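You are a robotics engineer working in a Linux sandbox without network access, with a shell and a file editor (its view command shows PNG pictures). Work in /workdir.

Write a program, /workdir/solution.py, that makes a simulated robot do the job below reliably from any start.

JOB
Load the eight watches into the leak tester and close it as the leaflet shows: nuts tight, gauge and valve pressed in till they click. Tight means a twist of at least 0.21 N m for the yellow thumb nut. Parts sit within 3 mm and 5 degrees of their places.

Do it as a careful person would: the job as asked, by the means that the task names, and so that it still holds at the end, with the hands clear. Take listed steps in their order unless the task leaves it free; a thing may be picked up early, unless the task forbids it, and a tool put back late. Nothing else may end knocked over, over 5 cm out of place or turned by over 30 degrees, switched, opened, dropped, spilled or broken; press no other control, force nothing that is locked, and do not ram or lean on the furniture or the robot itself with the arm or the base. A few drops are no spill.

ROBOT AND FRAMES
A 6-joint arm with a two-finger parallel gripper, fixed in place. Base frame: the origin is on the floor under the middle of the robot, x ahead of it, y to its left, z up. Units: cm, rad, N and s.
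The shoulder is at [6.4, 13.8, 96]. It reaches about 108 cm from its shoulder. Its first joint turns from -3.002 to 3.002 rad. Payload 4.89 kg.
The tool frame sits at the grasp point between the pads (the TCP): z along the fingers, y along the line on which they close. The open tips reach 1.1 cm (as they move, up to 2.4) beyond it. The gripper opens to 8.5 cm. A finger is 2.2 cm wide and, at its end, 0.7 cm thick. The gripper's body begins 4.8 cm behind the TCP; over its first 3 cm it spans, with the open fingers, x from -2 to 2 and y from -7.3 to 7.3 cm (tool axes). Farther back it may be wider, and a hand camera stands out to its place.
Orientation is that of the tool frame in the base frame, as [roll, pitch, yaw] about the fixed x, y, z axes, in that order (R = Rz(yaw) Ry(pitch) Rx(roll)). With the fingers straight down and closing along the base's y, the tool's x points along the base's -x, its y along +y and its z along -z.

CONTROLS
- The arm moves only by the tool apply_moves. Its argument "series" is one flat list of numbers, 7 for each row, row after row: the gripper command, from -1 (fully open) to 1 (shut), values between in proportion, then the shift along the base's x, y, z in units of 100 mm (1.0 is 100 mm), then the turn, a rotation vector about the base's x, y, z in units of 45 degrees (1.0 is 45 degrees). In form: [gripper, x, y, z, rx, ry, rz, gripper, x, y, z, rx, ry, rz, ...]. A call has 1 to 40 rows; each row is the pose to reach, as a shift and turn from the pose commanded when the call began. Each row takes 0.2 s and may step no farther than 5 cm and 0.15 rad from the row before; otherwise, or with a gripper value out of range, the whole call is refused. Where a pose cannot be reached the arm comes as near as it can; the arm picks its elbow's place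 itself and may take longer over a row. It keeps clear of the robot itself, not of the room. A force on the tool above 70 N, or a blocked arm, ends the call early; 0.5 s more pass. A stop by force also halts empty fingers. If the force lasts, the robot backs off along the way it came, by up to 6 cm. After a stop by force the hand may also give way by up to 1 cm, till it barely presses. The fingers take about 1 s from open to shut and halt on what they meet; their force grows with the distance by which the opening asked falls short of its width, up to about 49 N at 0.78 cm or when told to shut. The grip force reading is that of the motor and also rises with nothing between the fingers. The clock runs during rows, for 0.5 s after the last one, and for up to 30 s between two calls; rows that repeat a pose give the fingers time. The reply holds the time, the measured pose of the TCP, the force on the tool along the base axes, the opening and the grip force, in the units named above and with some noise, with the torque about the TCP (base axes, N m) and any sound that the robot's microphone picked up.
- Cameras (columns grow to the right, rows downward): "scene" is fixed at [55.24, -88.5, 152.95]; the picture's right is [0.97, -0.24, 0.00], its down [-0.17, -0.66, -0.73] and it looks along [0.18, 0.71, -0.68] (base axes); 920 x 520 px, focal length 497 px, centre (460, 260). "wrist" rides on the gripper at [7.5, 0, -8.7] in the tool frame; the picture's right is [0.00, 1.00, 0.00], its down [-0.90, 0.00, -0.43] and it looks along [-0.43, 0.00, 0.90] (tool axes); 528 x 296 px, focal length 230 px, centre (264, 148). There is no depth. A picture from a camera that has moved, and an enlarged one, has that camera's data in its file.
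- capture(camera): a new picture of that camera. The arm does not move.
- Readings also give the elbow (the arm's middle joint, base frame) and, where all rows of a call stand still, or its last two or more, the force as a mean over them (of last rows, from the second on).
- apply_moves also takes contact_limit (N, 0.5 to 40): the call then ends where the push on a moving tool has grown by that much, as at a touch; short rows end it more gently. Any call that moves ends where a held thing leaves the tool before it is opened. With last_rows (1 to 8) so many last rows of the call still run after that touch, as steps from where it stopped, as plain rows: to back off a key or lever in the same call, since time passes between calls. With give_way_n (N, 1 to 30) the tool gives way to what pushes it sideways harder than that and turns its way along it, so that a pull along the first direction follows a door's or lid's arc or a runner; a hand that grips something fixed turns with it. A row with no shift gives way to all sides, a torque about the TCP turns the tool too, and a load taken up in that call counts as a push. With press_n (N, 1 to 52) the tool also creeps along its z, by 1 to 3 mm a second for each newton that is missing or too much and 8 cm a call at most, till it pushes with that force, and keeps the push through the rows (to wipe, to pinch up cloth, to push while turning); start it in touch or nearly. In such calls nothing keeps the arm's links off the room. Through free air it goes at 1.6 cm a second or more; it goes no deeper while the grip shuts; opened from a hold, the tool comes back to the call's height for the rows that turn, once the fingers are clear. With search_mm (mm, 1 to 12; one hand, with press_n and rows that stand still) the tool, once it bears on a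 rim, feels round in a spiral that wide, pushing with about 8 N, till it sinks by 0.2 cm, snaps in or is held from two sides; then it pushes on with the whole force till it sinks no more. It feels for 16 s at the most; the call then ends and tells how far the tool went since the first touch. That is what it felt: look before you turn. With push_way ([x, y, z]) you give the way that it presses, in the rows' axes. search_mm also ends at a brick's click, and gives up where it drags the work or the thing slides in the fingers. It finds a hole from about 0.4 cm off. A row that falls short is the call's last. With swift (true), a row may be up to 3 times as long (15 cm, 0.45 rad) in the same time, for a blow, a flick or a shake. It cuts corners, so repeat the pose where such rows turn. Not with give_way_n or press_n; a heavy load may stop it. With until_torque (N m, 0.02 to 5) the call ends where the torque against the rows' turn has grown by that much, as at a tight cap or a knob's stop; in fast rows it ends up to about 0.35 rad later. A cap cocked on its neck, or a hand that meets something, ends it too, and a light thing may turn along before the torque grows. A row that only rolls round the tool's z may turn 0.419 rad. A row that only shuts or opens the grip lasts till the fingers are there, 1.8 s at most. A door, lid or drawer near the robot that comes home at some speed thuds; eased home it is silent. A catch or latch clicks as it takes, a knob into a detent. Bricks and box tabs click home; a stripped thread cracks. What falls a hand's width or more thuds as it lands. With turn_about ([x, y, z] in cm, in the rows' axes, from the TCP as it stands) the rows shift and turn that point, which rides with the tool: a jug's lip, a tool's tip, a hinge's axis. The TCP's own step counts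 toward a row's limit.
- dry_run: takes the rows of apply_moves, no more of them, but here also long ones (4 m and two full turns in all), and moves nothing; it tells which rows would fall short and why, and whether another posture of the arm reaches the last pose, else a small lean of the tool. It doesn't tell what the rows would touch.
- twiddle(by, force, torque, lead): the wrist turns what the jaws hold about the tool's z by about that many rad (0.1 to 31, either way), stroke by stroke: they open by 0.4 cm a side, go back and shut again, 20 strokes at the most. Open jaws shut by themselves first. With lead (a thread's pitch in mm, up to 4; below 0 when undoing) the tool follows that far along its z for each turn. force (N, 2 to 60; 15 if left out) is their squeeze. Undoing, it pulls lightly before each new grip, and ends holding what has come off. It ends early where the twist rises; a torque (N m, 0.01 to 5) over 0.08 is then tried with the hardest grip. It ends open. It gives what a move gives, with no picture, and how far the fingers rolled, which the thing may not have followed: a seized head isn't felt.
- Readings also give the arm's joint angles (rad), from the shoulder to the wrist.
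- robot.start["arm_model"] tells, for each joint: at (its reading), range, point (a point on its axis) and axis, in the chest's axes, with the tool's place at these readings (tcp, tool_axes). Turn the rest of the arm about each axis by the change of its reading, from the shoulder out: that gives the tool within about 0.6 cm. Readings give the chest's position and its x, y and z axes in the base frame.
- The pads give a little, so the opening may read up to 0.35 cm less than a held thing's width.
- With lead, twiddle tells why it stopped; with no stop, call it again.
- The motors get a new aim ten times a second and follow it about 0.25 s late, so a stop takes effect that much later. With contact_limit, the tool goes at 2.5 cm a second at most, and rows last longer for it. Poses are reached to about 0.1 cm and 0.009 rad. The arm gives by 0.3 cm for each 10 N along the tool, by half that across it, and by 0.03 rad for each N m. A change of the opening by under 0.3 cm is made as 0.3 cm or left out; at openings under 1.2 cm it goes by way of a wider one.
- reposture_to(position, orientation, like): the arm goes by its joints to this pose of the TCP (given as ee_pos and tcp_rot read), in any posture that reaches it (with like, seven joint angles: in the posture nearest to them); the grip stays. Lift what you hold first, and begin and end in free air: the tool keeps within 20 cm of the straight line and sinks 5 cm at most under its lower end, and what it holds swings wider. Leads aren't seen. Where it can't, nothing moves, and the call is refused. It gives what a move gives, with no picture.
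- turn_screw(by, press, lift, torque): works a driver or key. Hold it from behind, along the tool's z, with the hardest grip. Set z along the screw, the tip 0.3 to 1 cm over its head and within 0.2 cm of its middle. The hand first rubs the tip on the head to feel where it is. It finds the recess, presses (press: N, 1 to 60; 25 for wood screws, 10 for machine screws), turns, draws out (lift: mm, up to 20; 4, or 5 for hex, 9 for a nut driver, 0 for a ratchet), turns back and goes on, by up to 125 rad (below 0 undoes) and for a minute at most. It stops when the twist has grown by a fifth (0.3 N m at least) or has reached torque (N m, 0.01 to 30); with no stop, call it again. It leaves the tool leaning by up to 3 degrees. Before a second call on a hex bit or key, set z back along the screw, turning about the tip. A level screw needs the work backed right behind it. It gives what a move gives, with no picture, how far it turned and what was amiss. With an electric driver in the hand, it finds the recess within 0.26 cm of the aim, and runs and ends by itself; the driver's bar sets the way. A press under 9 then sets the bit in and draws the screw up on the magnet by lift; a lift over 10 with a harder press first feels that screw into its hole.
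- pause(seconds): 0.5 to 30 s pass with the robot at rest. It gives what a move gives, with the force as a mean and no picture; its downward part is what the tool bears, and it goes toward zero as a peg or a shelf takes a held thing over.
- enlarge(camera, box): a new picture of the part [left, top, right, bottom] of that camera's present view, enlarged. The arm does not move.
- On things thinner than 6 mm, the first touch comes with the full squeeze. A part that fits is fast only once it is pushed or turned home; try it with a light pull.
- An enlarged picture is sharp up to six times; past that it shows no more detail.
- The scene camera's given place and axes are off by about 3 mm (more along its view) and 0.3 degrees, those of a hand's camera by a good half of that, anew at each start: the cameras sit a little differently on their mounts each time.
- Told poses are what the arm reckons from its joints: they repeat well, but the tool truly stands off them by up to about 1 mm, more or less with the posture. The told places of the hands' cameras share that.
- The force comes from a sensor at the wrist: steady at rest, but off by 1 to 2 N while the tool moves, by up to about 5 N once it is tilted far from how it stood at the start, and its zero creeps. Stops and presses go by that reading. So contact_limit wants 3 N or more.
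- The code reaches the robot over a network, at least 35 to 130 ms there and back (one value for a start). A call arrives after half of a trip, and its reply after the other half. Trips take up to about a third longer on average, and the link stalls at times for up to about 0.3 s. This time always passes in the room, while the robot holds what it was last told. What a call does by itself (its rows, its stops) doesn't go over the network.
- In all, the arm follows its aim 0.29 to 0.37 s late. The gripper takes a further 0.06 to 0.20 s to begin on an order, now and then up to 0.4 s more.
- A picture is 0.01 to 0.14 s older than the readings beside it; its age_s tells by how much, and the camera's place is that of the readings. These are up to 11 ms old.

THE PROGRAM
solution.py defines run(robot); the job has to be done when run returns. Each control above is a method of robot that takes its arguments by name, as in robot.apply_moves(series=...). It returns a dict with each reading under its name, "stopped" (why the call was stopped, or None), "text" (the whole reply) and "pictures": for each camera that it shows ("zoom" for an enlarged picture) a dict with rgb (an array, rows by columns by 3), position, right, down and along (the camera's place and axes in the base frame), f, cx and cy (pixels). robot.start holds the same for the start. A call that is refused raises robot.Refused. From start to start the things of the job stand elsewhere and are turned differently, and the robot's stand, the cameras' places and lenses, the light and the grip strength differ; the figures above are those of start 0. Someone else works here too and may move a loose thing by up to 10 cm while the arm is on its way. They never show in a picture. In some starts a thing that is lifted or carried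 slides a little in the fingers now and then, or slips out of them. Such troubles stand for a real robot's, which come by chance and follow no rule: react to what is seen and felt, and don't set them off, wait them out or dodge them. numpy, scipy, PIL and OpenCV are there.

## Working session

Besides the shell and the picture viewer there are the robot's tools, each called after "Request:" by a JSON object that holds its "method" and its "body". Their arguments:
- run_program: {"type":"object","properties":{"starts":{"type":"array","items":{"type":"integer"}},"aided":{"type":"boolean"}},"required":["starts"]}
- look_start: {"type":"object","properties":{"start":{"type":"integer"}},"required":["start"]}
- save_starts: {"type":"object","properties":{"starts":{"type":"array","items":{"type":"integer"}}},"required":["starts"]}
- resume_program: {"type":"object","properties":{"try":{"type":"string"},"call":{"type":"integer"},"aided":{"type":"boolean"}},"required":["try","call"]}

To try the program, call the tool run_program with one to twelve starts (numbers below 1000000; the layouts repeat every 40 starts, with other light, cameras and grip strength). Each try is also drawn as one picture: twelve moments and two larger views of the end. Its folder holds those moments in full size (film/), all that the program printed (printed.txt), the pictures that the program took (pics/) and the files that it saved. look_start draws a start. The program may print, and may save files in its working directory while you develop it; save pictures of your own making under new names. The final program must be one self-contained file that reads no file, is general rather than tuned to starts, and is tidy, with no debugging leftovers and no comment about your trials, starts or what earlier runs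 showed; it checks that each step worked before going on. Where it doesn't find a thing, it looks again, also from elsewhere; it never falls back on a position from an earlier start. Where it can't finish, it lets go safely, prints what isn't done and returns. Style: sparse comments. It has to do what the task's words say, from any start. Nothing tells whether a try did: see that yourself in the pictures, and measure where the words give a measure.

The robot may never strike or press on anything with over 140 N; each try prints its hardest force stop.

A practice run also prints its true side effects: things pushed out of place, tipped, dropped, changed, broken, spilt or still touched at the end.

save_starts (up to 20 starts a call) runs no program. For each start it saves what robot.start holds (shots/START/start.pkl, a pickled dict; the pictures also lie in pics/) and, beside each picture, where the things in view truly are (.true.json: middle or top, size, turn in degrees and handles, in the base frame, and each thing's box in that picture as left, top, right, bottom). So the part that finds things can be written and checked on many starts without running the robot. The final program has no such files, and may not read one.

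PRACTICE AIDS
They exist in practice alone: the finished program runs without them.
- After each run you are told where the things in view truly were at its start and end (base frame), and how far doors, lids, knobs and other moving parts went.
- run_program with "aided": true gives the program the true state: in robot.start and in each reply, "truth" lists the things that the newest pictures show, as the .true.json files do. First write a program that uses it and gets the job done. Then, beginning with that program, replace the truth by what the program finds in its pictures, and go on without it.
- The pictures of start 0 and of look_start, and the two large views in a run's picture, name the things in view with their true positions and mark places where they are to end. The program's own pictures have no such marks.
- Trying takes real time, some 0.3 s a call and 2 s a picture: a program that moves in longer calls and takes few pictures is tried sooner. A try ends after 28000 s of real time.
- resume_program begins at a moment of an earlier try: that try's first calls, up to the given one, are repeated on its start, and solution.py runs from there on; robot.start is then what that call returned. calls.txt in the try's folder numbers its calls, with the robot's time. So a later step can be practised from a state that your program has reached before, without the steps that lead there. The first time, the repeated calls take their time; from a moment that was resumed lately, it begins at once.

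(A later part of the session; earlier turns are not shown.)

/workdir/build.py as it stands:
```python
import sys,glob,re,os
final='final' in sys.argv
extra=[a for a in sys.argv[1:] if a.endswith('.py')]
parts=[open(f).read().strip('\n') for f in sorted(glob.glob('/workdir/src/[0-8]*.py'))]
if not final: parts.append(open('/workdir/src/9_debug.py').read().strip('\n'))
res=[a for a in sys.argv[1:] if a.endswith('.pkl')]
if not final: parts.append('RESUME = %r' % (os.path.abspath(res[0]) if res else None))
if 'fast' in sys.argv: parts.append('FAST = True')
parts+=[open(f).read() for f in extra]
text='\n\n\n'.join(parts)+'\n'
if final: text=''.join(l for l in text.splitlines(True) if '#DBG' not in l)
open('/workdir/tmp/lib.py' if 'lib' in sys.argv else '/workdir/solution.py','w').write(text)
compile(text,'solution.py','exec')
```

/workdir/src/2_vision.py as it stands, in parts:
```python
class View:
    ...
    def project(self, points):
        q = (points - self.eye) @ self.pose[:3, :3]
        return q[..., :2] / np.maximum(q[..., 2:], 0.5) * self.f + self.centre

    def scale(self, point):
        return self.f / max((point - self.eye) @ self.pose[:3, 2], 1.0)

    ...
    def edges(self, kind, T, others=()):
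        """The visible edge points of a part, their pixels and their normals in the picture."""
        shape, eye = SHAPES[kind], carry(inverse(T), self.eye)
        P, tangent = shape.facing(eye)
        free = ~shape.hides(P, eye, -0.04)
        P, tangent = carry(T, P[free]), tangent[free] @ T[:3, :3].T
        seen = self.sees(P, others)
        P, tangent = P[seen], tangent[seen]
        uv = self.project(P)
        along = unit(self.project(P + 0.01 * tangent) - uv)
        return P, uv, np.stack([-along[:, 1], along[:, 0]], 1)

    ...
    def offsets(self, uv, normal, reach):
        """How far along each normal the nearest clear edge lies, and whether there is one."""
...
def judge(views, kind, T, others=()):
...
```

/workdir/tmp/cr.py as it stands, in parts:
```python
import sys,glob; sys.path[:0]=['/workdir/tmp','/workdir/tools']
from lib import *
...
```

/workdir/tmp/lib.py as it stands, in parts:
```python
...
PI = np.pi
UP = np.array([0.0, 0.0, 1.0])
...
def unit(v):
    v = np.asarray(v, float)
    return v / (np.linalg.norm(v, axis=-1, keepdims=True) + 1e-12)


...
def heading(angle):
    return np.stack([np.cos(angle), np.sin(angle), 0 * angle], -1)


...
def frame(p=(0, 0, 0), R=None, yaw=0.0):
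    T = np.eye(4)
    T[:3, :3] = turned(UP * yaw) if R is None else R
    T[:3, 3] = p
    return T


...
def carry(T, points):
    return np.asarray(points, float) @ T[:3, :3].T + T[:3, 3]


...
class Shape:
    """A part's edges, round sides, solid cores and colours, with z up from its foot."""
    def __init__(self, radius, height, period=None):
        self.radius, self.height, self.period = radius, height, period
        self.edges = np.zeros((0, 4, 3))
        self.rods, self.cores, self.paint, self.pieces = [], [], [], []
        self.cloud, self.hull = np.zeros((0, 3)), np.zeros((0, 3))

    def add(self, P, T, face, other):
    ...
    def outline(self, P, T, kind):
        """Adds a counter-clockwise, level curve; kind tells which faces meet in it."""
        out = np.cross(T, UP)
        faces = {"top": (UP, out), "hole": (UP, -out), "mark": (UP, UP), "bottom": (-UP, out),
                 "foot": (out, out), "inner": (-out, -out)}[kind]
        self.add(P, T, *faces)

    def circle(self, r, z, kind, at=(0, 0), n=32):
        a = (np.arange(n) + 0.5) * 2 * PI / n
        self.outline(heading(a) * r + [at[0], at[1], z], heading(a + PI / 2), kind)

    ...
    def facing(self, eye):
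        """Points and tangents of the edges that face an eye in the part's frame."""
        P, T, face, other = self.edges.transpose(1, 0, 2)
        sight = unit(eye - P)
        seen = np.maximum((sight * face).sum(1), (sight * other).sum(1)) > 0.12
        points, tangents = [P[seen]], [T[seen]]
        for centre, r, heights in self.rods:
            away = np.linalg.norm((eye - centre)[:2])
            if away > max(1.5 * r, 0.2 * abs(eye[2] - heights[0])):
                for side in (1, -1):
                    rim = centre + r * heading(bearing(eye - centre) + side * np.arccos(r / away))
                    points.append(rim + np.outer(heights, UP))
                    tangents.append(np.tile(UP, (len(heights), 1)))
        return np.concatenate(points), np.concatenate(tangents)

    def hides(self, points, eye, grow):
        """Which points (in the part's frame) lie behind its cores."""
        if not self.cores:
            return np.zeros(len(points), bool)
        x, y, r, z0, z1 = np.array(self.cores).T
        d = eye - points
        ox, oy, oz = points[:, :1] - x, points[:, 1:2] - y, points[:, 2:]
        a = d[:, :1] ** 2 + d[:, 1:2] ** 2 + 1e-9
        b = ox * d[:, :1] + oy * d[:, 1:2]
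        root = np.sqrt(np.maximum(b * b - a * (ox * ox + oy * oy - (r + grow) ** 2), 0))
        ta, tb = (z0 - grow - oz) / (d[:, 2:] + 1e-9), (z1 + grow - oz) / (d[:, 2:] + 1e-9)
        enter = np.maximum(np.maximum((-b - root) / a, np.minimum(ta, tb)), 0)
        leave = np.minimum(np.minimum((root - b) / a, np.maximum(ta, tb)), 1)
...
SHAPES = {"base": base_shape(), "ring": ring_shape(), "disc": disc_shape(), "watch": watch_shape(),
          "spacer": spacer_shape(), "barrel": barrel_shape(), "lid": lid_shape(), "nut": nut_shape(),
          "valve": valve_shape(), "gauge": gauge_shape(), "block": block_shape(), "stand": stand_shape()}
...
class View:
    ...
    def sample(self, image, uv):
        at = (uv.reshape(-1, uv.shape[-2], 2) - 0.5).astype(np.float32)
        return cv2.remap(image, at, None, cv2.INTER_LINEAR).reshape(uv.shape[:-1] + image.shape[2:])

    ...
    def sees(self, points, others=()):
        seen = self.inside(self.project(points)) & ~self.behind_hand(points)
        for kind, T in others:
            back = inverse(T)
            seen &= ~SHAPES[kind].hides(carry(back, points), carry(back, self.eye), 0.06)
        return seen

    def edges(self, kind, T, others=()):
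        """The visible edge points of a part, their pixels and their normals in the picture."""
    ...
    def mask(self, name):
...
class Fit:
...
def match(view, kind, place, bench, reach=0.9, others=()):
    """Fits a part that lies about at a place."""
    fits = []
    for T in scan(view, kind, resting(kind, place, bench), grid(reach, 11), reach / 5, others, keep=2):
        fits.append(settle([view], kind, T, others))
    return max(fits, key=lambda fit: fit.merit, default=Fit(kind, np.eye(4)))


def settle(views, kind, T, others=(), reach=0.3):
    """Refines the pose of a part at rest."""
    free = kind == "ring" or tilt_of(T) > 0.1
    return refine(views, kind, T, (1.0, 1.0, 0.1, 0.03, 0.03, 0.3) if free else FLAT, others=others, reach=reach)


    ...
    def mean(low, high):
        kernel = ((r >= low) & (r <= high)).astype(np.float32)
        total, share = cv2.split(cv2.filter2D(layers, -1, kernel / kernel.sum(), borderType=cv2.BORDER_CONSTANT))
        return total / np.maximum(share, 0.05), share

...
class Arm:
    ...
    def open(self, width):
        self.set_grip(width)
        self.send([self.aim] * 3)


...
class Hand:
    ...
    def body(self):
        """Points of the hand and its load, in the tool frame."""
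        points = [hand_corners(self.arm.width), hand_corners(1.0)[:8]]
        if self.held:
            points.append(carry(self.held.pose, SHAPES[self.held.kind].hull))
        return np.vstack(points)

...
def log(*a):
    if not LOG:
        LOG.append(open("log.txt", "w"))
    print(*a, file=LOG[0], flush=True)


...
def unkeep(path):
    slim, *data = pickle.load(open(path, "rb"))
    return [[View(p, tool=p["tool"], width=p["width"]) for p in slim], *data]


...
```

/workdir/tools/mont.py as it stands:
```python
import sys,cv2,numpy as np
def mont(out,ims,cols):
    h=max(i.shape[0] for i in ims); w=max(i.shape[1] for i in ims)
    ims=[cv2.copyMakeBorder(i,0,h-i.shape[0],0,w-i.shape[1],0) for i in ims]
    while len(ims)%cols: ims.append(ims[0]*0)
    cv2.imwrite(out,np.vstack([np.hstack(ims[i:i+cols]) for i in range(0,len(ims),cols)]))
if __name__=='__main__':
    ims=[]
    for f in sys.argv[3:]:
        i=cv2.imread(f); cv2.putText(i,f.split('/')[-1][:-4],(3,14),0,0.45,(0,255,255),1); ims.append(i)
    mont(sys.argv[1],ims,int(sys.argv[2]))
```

View /workdir/tmp/a.png

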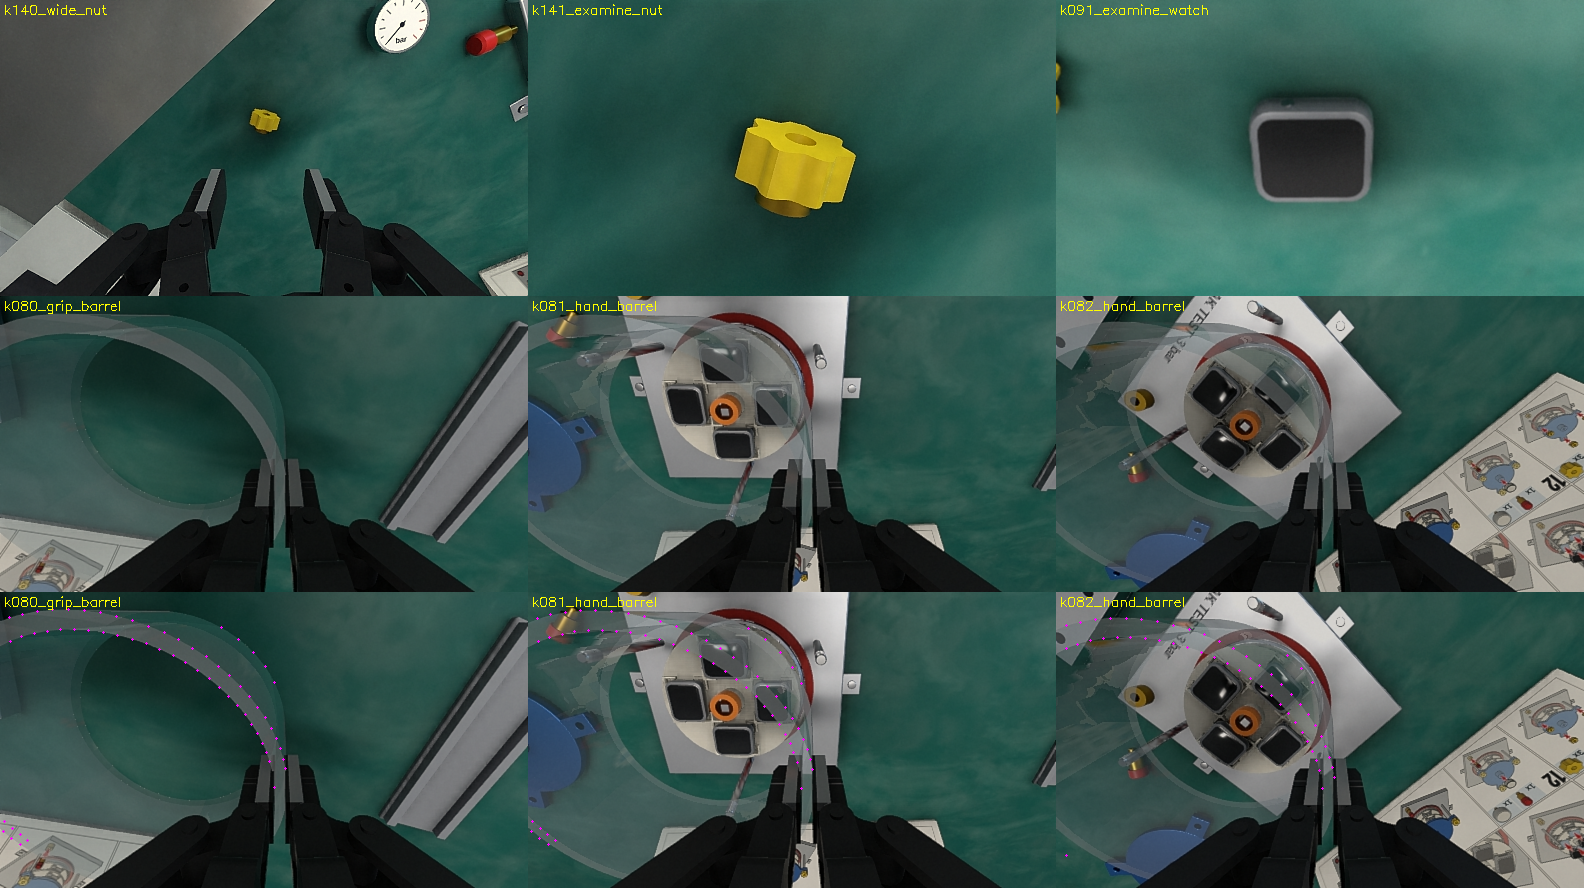

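```bash
cd /workdir && python3 build.py lib && cat > tmp/fg.py <<'E'
import sys,glob,re; sys.path[:0]=['/workdir/tmp','/workdir/tools']
from lib import *
from mont import mont
ims=[]
for kind,p,yaw in (('disc',(66.62,22.40,74.02),54.4),('spacer',(67.17,-11.8,74),0)):
    T=frame(p,yaw=np.radians(yaw))
    for f in sorted(glob.glob('runs/016_start9/k*wide*')):
        v=unkeep(f)[0][0]
        probes = T[:3,3] + 0.9 * SHAPES[kind].radius * heading(np.arange(12) * PI / 6)
        if v.sees(probes).mean()>0.8:
            fit=settle([v],kind,T)
            if fit.merit<0.35:
                print(f,fit)
                im=np.ascontiguousarray(v.rgb.astype(np.uint8)[...,::-1])
                for u in v.edges(kind,T)[1]: cv2.circle(im,(int(u[0]),int(u[1])),0,(255,0,255),-1)
                ims.append(im); break
mont('tmp/a.png',ims,2)
E
python3 tmp/fg.py; ls runs/01[45]*/k*_watch.pkl | wc -l; du -sh runs; df -h /workdir | tail -1
```

```text
runs/016_start9/k016_wide_disc.pkl disc[66.54 22.72 74.02 y50.9 t0.1] s0.07 c0.25 n193
runs/016_start9/k093_wide_watch.pkl spacer[67.04 -11.67 74.00 y-0.0 t0.0] s0.69 c0.21 n86
784
2.4G	runs
/dev/vda        252G  3.9G   78G   5% /
```

View /workdir/tmp/a.png

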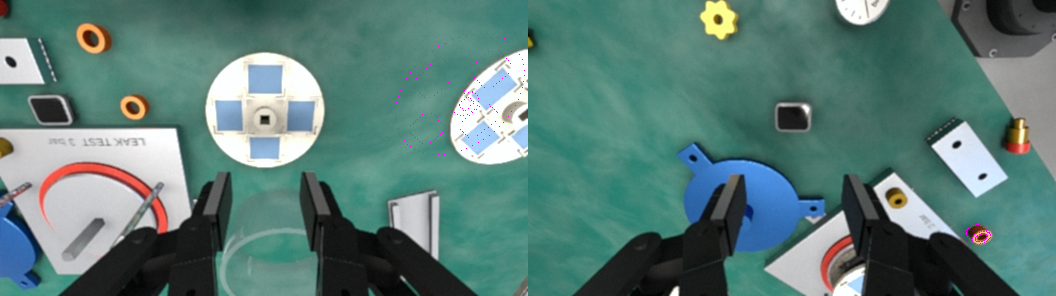

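```bash
cd /workdir && python3 - <<'E'
p='src/1_shapes.py'; s=open(p).read()
s=s.replace('''        self.cloud, self.hull = np.zeros((0, 3)), np.zeros((0, 3))
''','''        self.cloud, self.hull, self.skin = np.zeros((0, 3)), np.zeros((0, 3)), None
''')
s=s.replace('''"bottom": (-UP, out),
                 "foot": (out, out), "inner": (-out, -out)}[kind]''','''"bottom": (-UP, out),
                 "foot": (out, out), "inner": (-out, -out), "under": (-UP, -out), "clear": (UP, -UP)}[kind]''')
s=s.replace('''        return np.concatenate(points), np.concatenate(tangents)
''','''        return np.concatenate(points), np.concatenate(tangents)

    def silhouette(self, eye, n=48):
        """Points and tangents around a rounded, convex body."""
        sight = unit(eye - UP * self.height / 2)
        across = unit(np.cross(sight, [0.61, 0.78, 0.1]))
        rays = self.skin - eye
        flat = rays @ np.column_stack([across, np.cross(sight, across)]) / (rays @ sight)[:, None] * 1e3
        order = cv2.convexHull(flat.astype(np.float32), returnPoints=False)[:, 0]
        order = np.append(order, order[0])
        length = np.append(0, np.cumsum(np.linalg.norm(np.diff(flat[order], axis=0), axis=1)))
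        P = np.column_stack([np.interp(np.arange(3 * n) * length[-1] / (3 * n), length, c) for c in self.skin[order].T])
        return P[1::3], unit(P[2::3] - P[::3])
''')
open(p,'w').write(s)
p='src/2_vision.py'; s=open(p).read()
s=s.replace('''        P, tangent = carry(T, P[free]), tangent[free] @ T[:3, :3].T
''','''        P, tangent = P[free], tangent[free]
        if shape.skin is not None:
            P, tangent = (np.vstack(pair) for pair in zip((P, tangent), shape.silhouette(eye)))
        P, tangent = carry(T, P), tangent @ T[:3, :3].T
''')
open(p,'w').write(s)
E
python3 build.py lib && cat > tmp/ws.py <<'E'
import sys,glob,re,random; sys.path[:0]=['/workdir/tmp','/workdir/tools']
from lib import *
import lib
from scipy.optimize import least_squares
def skin(hx,hy,rc,ft,fb,top):
    a=np.linspace(0,PI/2,6); rows=[]
    for inset,z in [(fb*(1-np.sin(t)),fb*(1-np.cos(t))) for t in a]+[(ft*(1-np.sin(t)),top-ft*(1-np.cos(t))) for t in a]:
        for k,(sx,sy) in enumerate(((1,1),(-1,1),(-1,-1),(1,-1))):
            rows.append(heading(a+k*PI/2)*(rc-inset)+[sx*(hx-rc),sy*(hy-rc),z])
    return np.vstack(rows)
random.seed(1)
fs=glob.glob('runs/016*/k*_close_watch.pkl')+glob.glob('runs/015_start[578]/k*_close_watch.pkl')+glob.glob('runs/014_start[234]/k*_grip_watch.pkl')
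random.shuffle(fs); data=[]
for f in fs[:70]:
    v,k,T=unkeep(f)
    if judge(v,'watch',T).support>0.85: data.append((v[0],T))
print(len(data))
S=Shape(2.3,1.1,PI); lib.SHAPES['w']=S
x=np.array([1.65,1.95,0.75,0.26,0.4,1.08])
for it,reach in enumerate((5,3,2,2)):
    S.skin=skin(*x); obs=[]
    for v,T in data:
        P,uv,n=v.edges('w',T); g,ok=v.offsets(uv,n,reach); obs.append((v,T,(uv+g[:,None]*n)[ok],n[ok],ok.mean(),uv.mean(0)))
    def res(x):
        sk=skin(*x); r=[]
        for v,T,e,n,_,c in obs:
            q=v.project(carry(T,sk)); n=n*np.sign(((e-c)*n).sum(1))[:,None]
            r.append(((q@n.T).max(0)-(e*n).sum(1))/v.scale(T[:3,3]))
        return np.concatenate(r)
    o=least_squares(res,x,loss='cauchy',f_scale=0.015); x=o.x
    print(np.round(x,3),'found %.2f'%np.mean([o_[4] for o_ in obs]),'med',np.median(abs(o.fun)).round(4),(abs(o.fun)<0.035).mean().round(2))
E
python3 tmp/ws.py
```

```text
39
[1.637 1.94  0.703 0.305 0.307 1.132] found 0.99 med 0.0056 0.96
[1.639 1.941 0.704 0.311 0.311 1.135] found 0.99 med 0.0052 0.97
[1.639 1.941 0.704 0.311 0.312 1.134] found 0.99 med 0.0051 0.97
[1.639 1.941 0.704 0.311 0.311 1.134] found 0.99 med 0.0052 0.97
```

```bash
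cd /workdir && cat > tools/pl.py <<'E'
import sys,re,glob,numpy as np,collections
d=collections.defaultdict(list); lo=collections.defaultdict(list)
for f in sum((glob.glob(a+'/log.txt') for a in sys.argv[1:]),[]):
    last=None
    for l in open(f):
        m=re.match(r'lowered \[(\S+) (\S+) (\S+) ',l)
        if m: last=float(m[3])
        m=re.match(r'placed (\w+)\[.*\] s(\S+) c(\S+) n(\d+) \[(\S+) (\S+) (\S+) y(\S+) t(\S+)\]',l)
        if m: d[m[1]].append([float(x) for x in m.groups()[1:]]+[last])
for k,v in d.items():
    v=np.array(v); print('%-7s n%3d supp min %.2f med %.2f col min %.2f  xy max %.2f  z %.2f..%.2f  yaw max %.1f tilt max %.1f  touch %.2f..%.2f'%(k,len(v),v[:,0].min(),np.median(v[:,0]),v[:,1].min(),np.hypot(v[:,3],v[:,4]).max(),v[:,5].min(),v[:,5].max(),abs(v[:,6]).max(),v[:,7].max(),v[:,8].min(),v[:,8].max()))
E
python3 tools/pl.py 'runs/01[456]_*'; grep -h "press_n" runs/015_start7/log.txt runs/014_start2/log.txt | cut -c1-260 | sed 's/.push_way.: .0.0, 0.0, -1.0.//; s/joints allow[^|]*//' | head -14; cat > tmp/dk.py <<'E'
import sys,glob,re,random; sys.path[:0]=['/workdir/tmp','/workdir/tools']
from lib import *
def val(v,T):
    P=carry(T,heading(np.arange(12)*PI/6)*0.9+UP*1.06)
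    hue,sat,value=cv2.split(cv2.cvtColor(v.rgb,cv2.COLOR_RGB2HSV)); m=v.mask('mat')>0
    level=np.median(value[m]) if m.mean()>0.03 else 70
    return np.sort(v.sample(value,v.project(P))/level)[7], level
random.seed(0)
for tag in ('wide','close','placed'):
    fs=glob.glob('runs/01[456]*/k*_%s_watch.pkl'%tag); random.shuffle(fs); r=[]
    for f in fs[:90]:
        v,k,T=unkeep(f); r.append(val(v[0],T)[0])
    print(tag,np.round(np.percentile(r,[5,50,80,90,95,100]),2))
for f in sorted(glob.glob('runs/014_start1/k08[5-9]*'))+glob.glob('runs/015_start12/k*examine_watch*')[:2]+glob.glob('runs/015_start17/k*examine_watch*')[:2]:
    v,k,T=unkeep(f); print(f[-22:],np.round(val(v[0],T),2))
E
python3 tmp/dk.py
```

```text
ring    n 19 supp min 0.82 med 0.89 col min 0.99  xy max 0.16  z -0.15..0.62  yaw max 0.0 tilt max 4.5  touch 0.73..1.15
disc    n 37 supp min 0.90 med 0.93 col min 1.00  xy max 0.09  z -0.03..0.07  yaw max 0.3 tilt max 0.2  touch -0.02..0.05
watch   n136 supp min 0.77 med 0.87 col min 1.00  xy max 0.18  z -0.15..0.08  yaw max 1.9 tilt max 2.0  touch -0.15..0.23
spacer  n 25 supp min 0.93 med 0.98 col min 0.85  xy max 0.11  z -0.15..0.04  yaw max 0.0 tilt max 1.4  touch -0.06..0.04
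barrel  n  7 supp min 0.68 med 0.74 col min 1.00  xy max 0.04  z -0.01..0.03  yaw max 0.0 tilt max 0.3  touch -0.02..0.07
lid     n  7 supp min 0.80 med 0.85 col min 1.00  xy max 0.11  z -0.03..0.02  yaw max 0.5 tilt max 0.4  touch -0.00..0.41
nut     n 20 supp min 0.84 med 0.94 col min 1.00  xy max 0.06  z -0.06..0.01  yaw max 51.4 tilt max 0.6  touch -0.02..0.02
valve   n  6 supp min 0.92 med 0.96 col min 0.50  xy max 0.12  z -0.04..0.01  yaw max 0.0 tilt max 1.9  touch 0.50..0.59
gauge   n  6 supp min 0.90 med 0.94 col min 1.00  xy max 0.06  z 0.00..0.03  yaw max 0.0 tilt max 0.4  touch 0.10..0.16
  move 16 {'press_n': 30.0, } [ 64.72 -16.52  80.83] [64.79, -16.53, 80.04] [-0.2, 2.4, 29.1] 1.95 None heard: snap
  move 6 {'press_n': 2.0, } [ 64.79 -16.53  80.04] [64.82, -16.54, 80.07] [3.5, 0.1, 2.8] 1.95 None 
  move 16 {'press_n': 30.0, } [75.98 -8.42 89.41] [75.99, -8.43, 89.25] [-2.7, -0.5, 28.3] 4.37 None heard: snap
  move 6 {'press_n': 2.0, } [75.99 -8.43 89.25] [75.97, -8.41, 89.26] [0.4, -0.6, 2.6] 4.37 None 
  move 9 {'press_n': 10.0, , 'search_mm': 3.0} [75.94 11.46 85.28] [76.26, 11.69, 83.8] [-0.5, -2.0, 6.3] 0.53 None the tool went since the first touch: [0.23, 0.23, -0.26]
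  move 6 {'press_n': 2.0, } [76.26 11.69 83.8 ] [76.28, 11.72, 83.84] [0.2, -1.1, -1.3] 0.53 None 
  move 16 {'press_n': 30.0, } [59.75 -1.64 80.91] [59.79, -1.65, 79.86] [-3.6, 1.0, 26.8] 1.96 None heard: snap
  move 6 {'press_n': 2.0, } [59.79 -1.65 79.86] [59.82, -1.64, 79.89] [-1.4, -2.6, 1.7] 1.96 None 
  move 16 {'press_n': 30.0, } [70.83  6.48 89.87] [70.88, 6.47, 89.74] [-6.9, -0.3, 28.1] 4.32 None heard: snap
  move 6 {'press_n': 2.0, } [70.88  6.47 89.74] [70.89, 6.47, 89.74] [-0.4, -1.1, 0.2] 4.32 None 
wide [0.21 0.4  0.63 1.28 1.3  1.46]
close [0.36 0.5  0.61 0.65 0.77 1.  ]
placed [0.24 0.48 0.62 0.67 0.75 0.94]
t1/k085_wide_watch.pkl [ 1.46 81.  ]
k086_examine_watch.pkl [ 1.68 78.  ]
1/k087_close_watch.pkl [ 1.95 68.  ]
t1/k088_grip_watch.pkl [ 1.39 88.  ]
t1/k089_hand_watch.pkl [ 1.38 90.  ]
k080_examine_watch.pkl [ 1.4 80. ]
k092_examine_watch.pkl [ 1.39 80.  ]
k027_examine_watch.pkl [ 0.4 81. ]
k033_examine_watch.pkl [ 0.75 97.  ]
```

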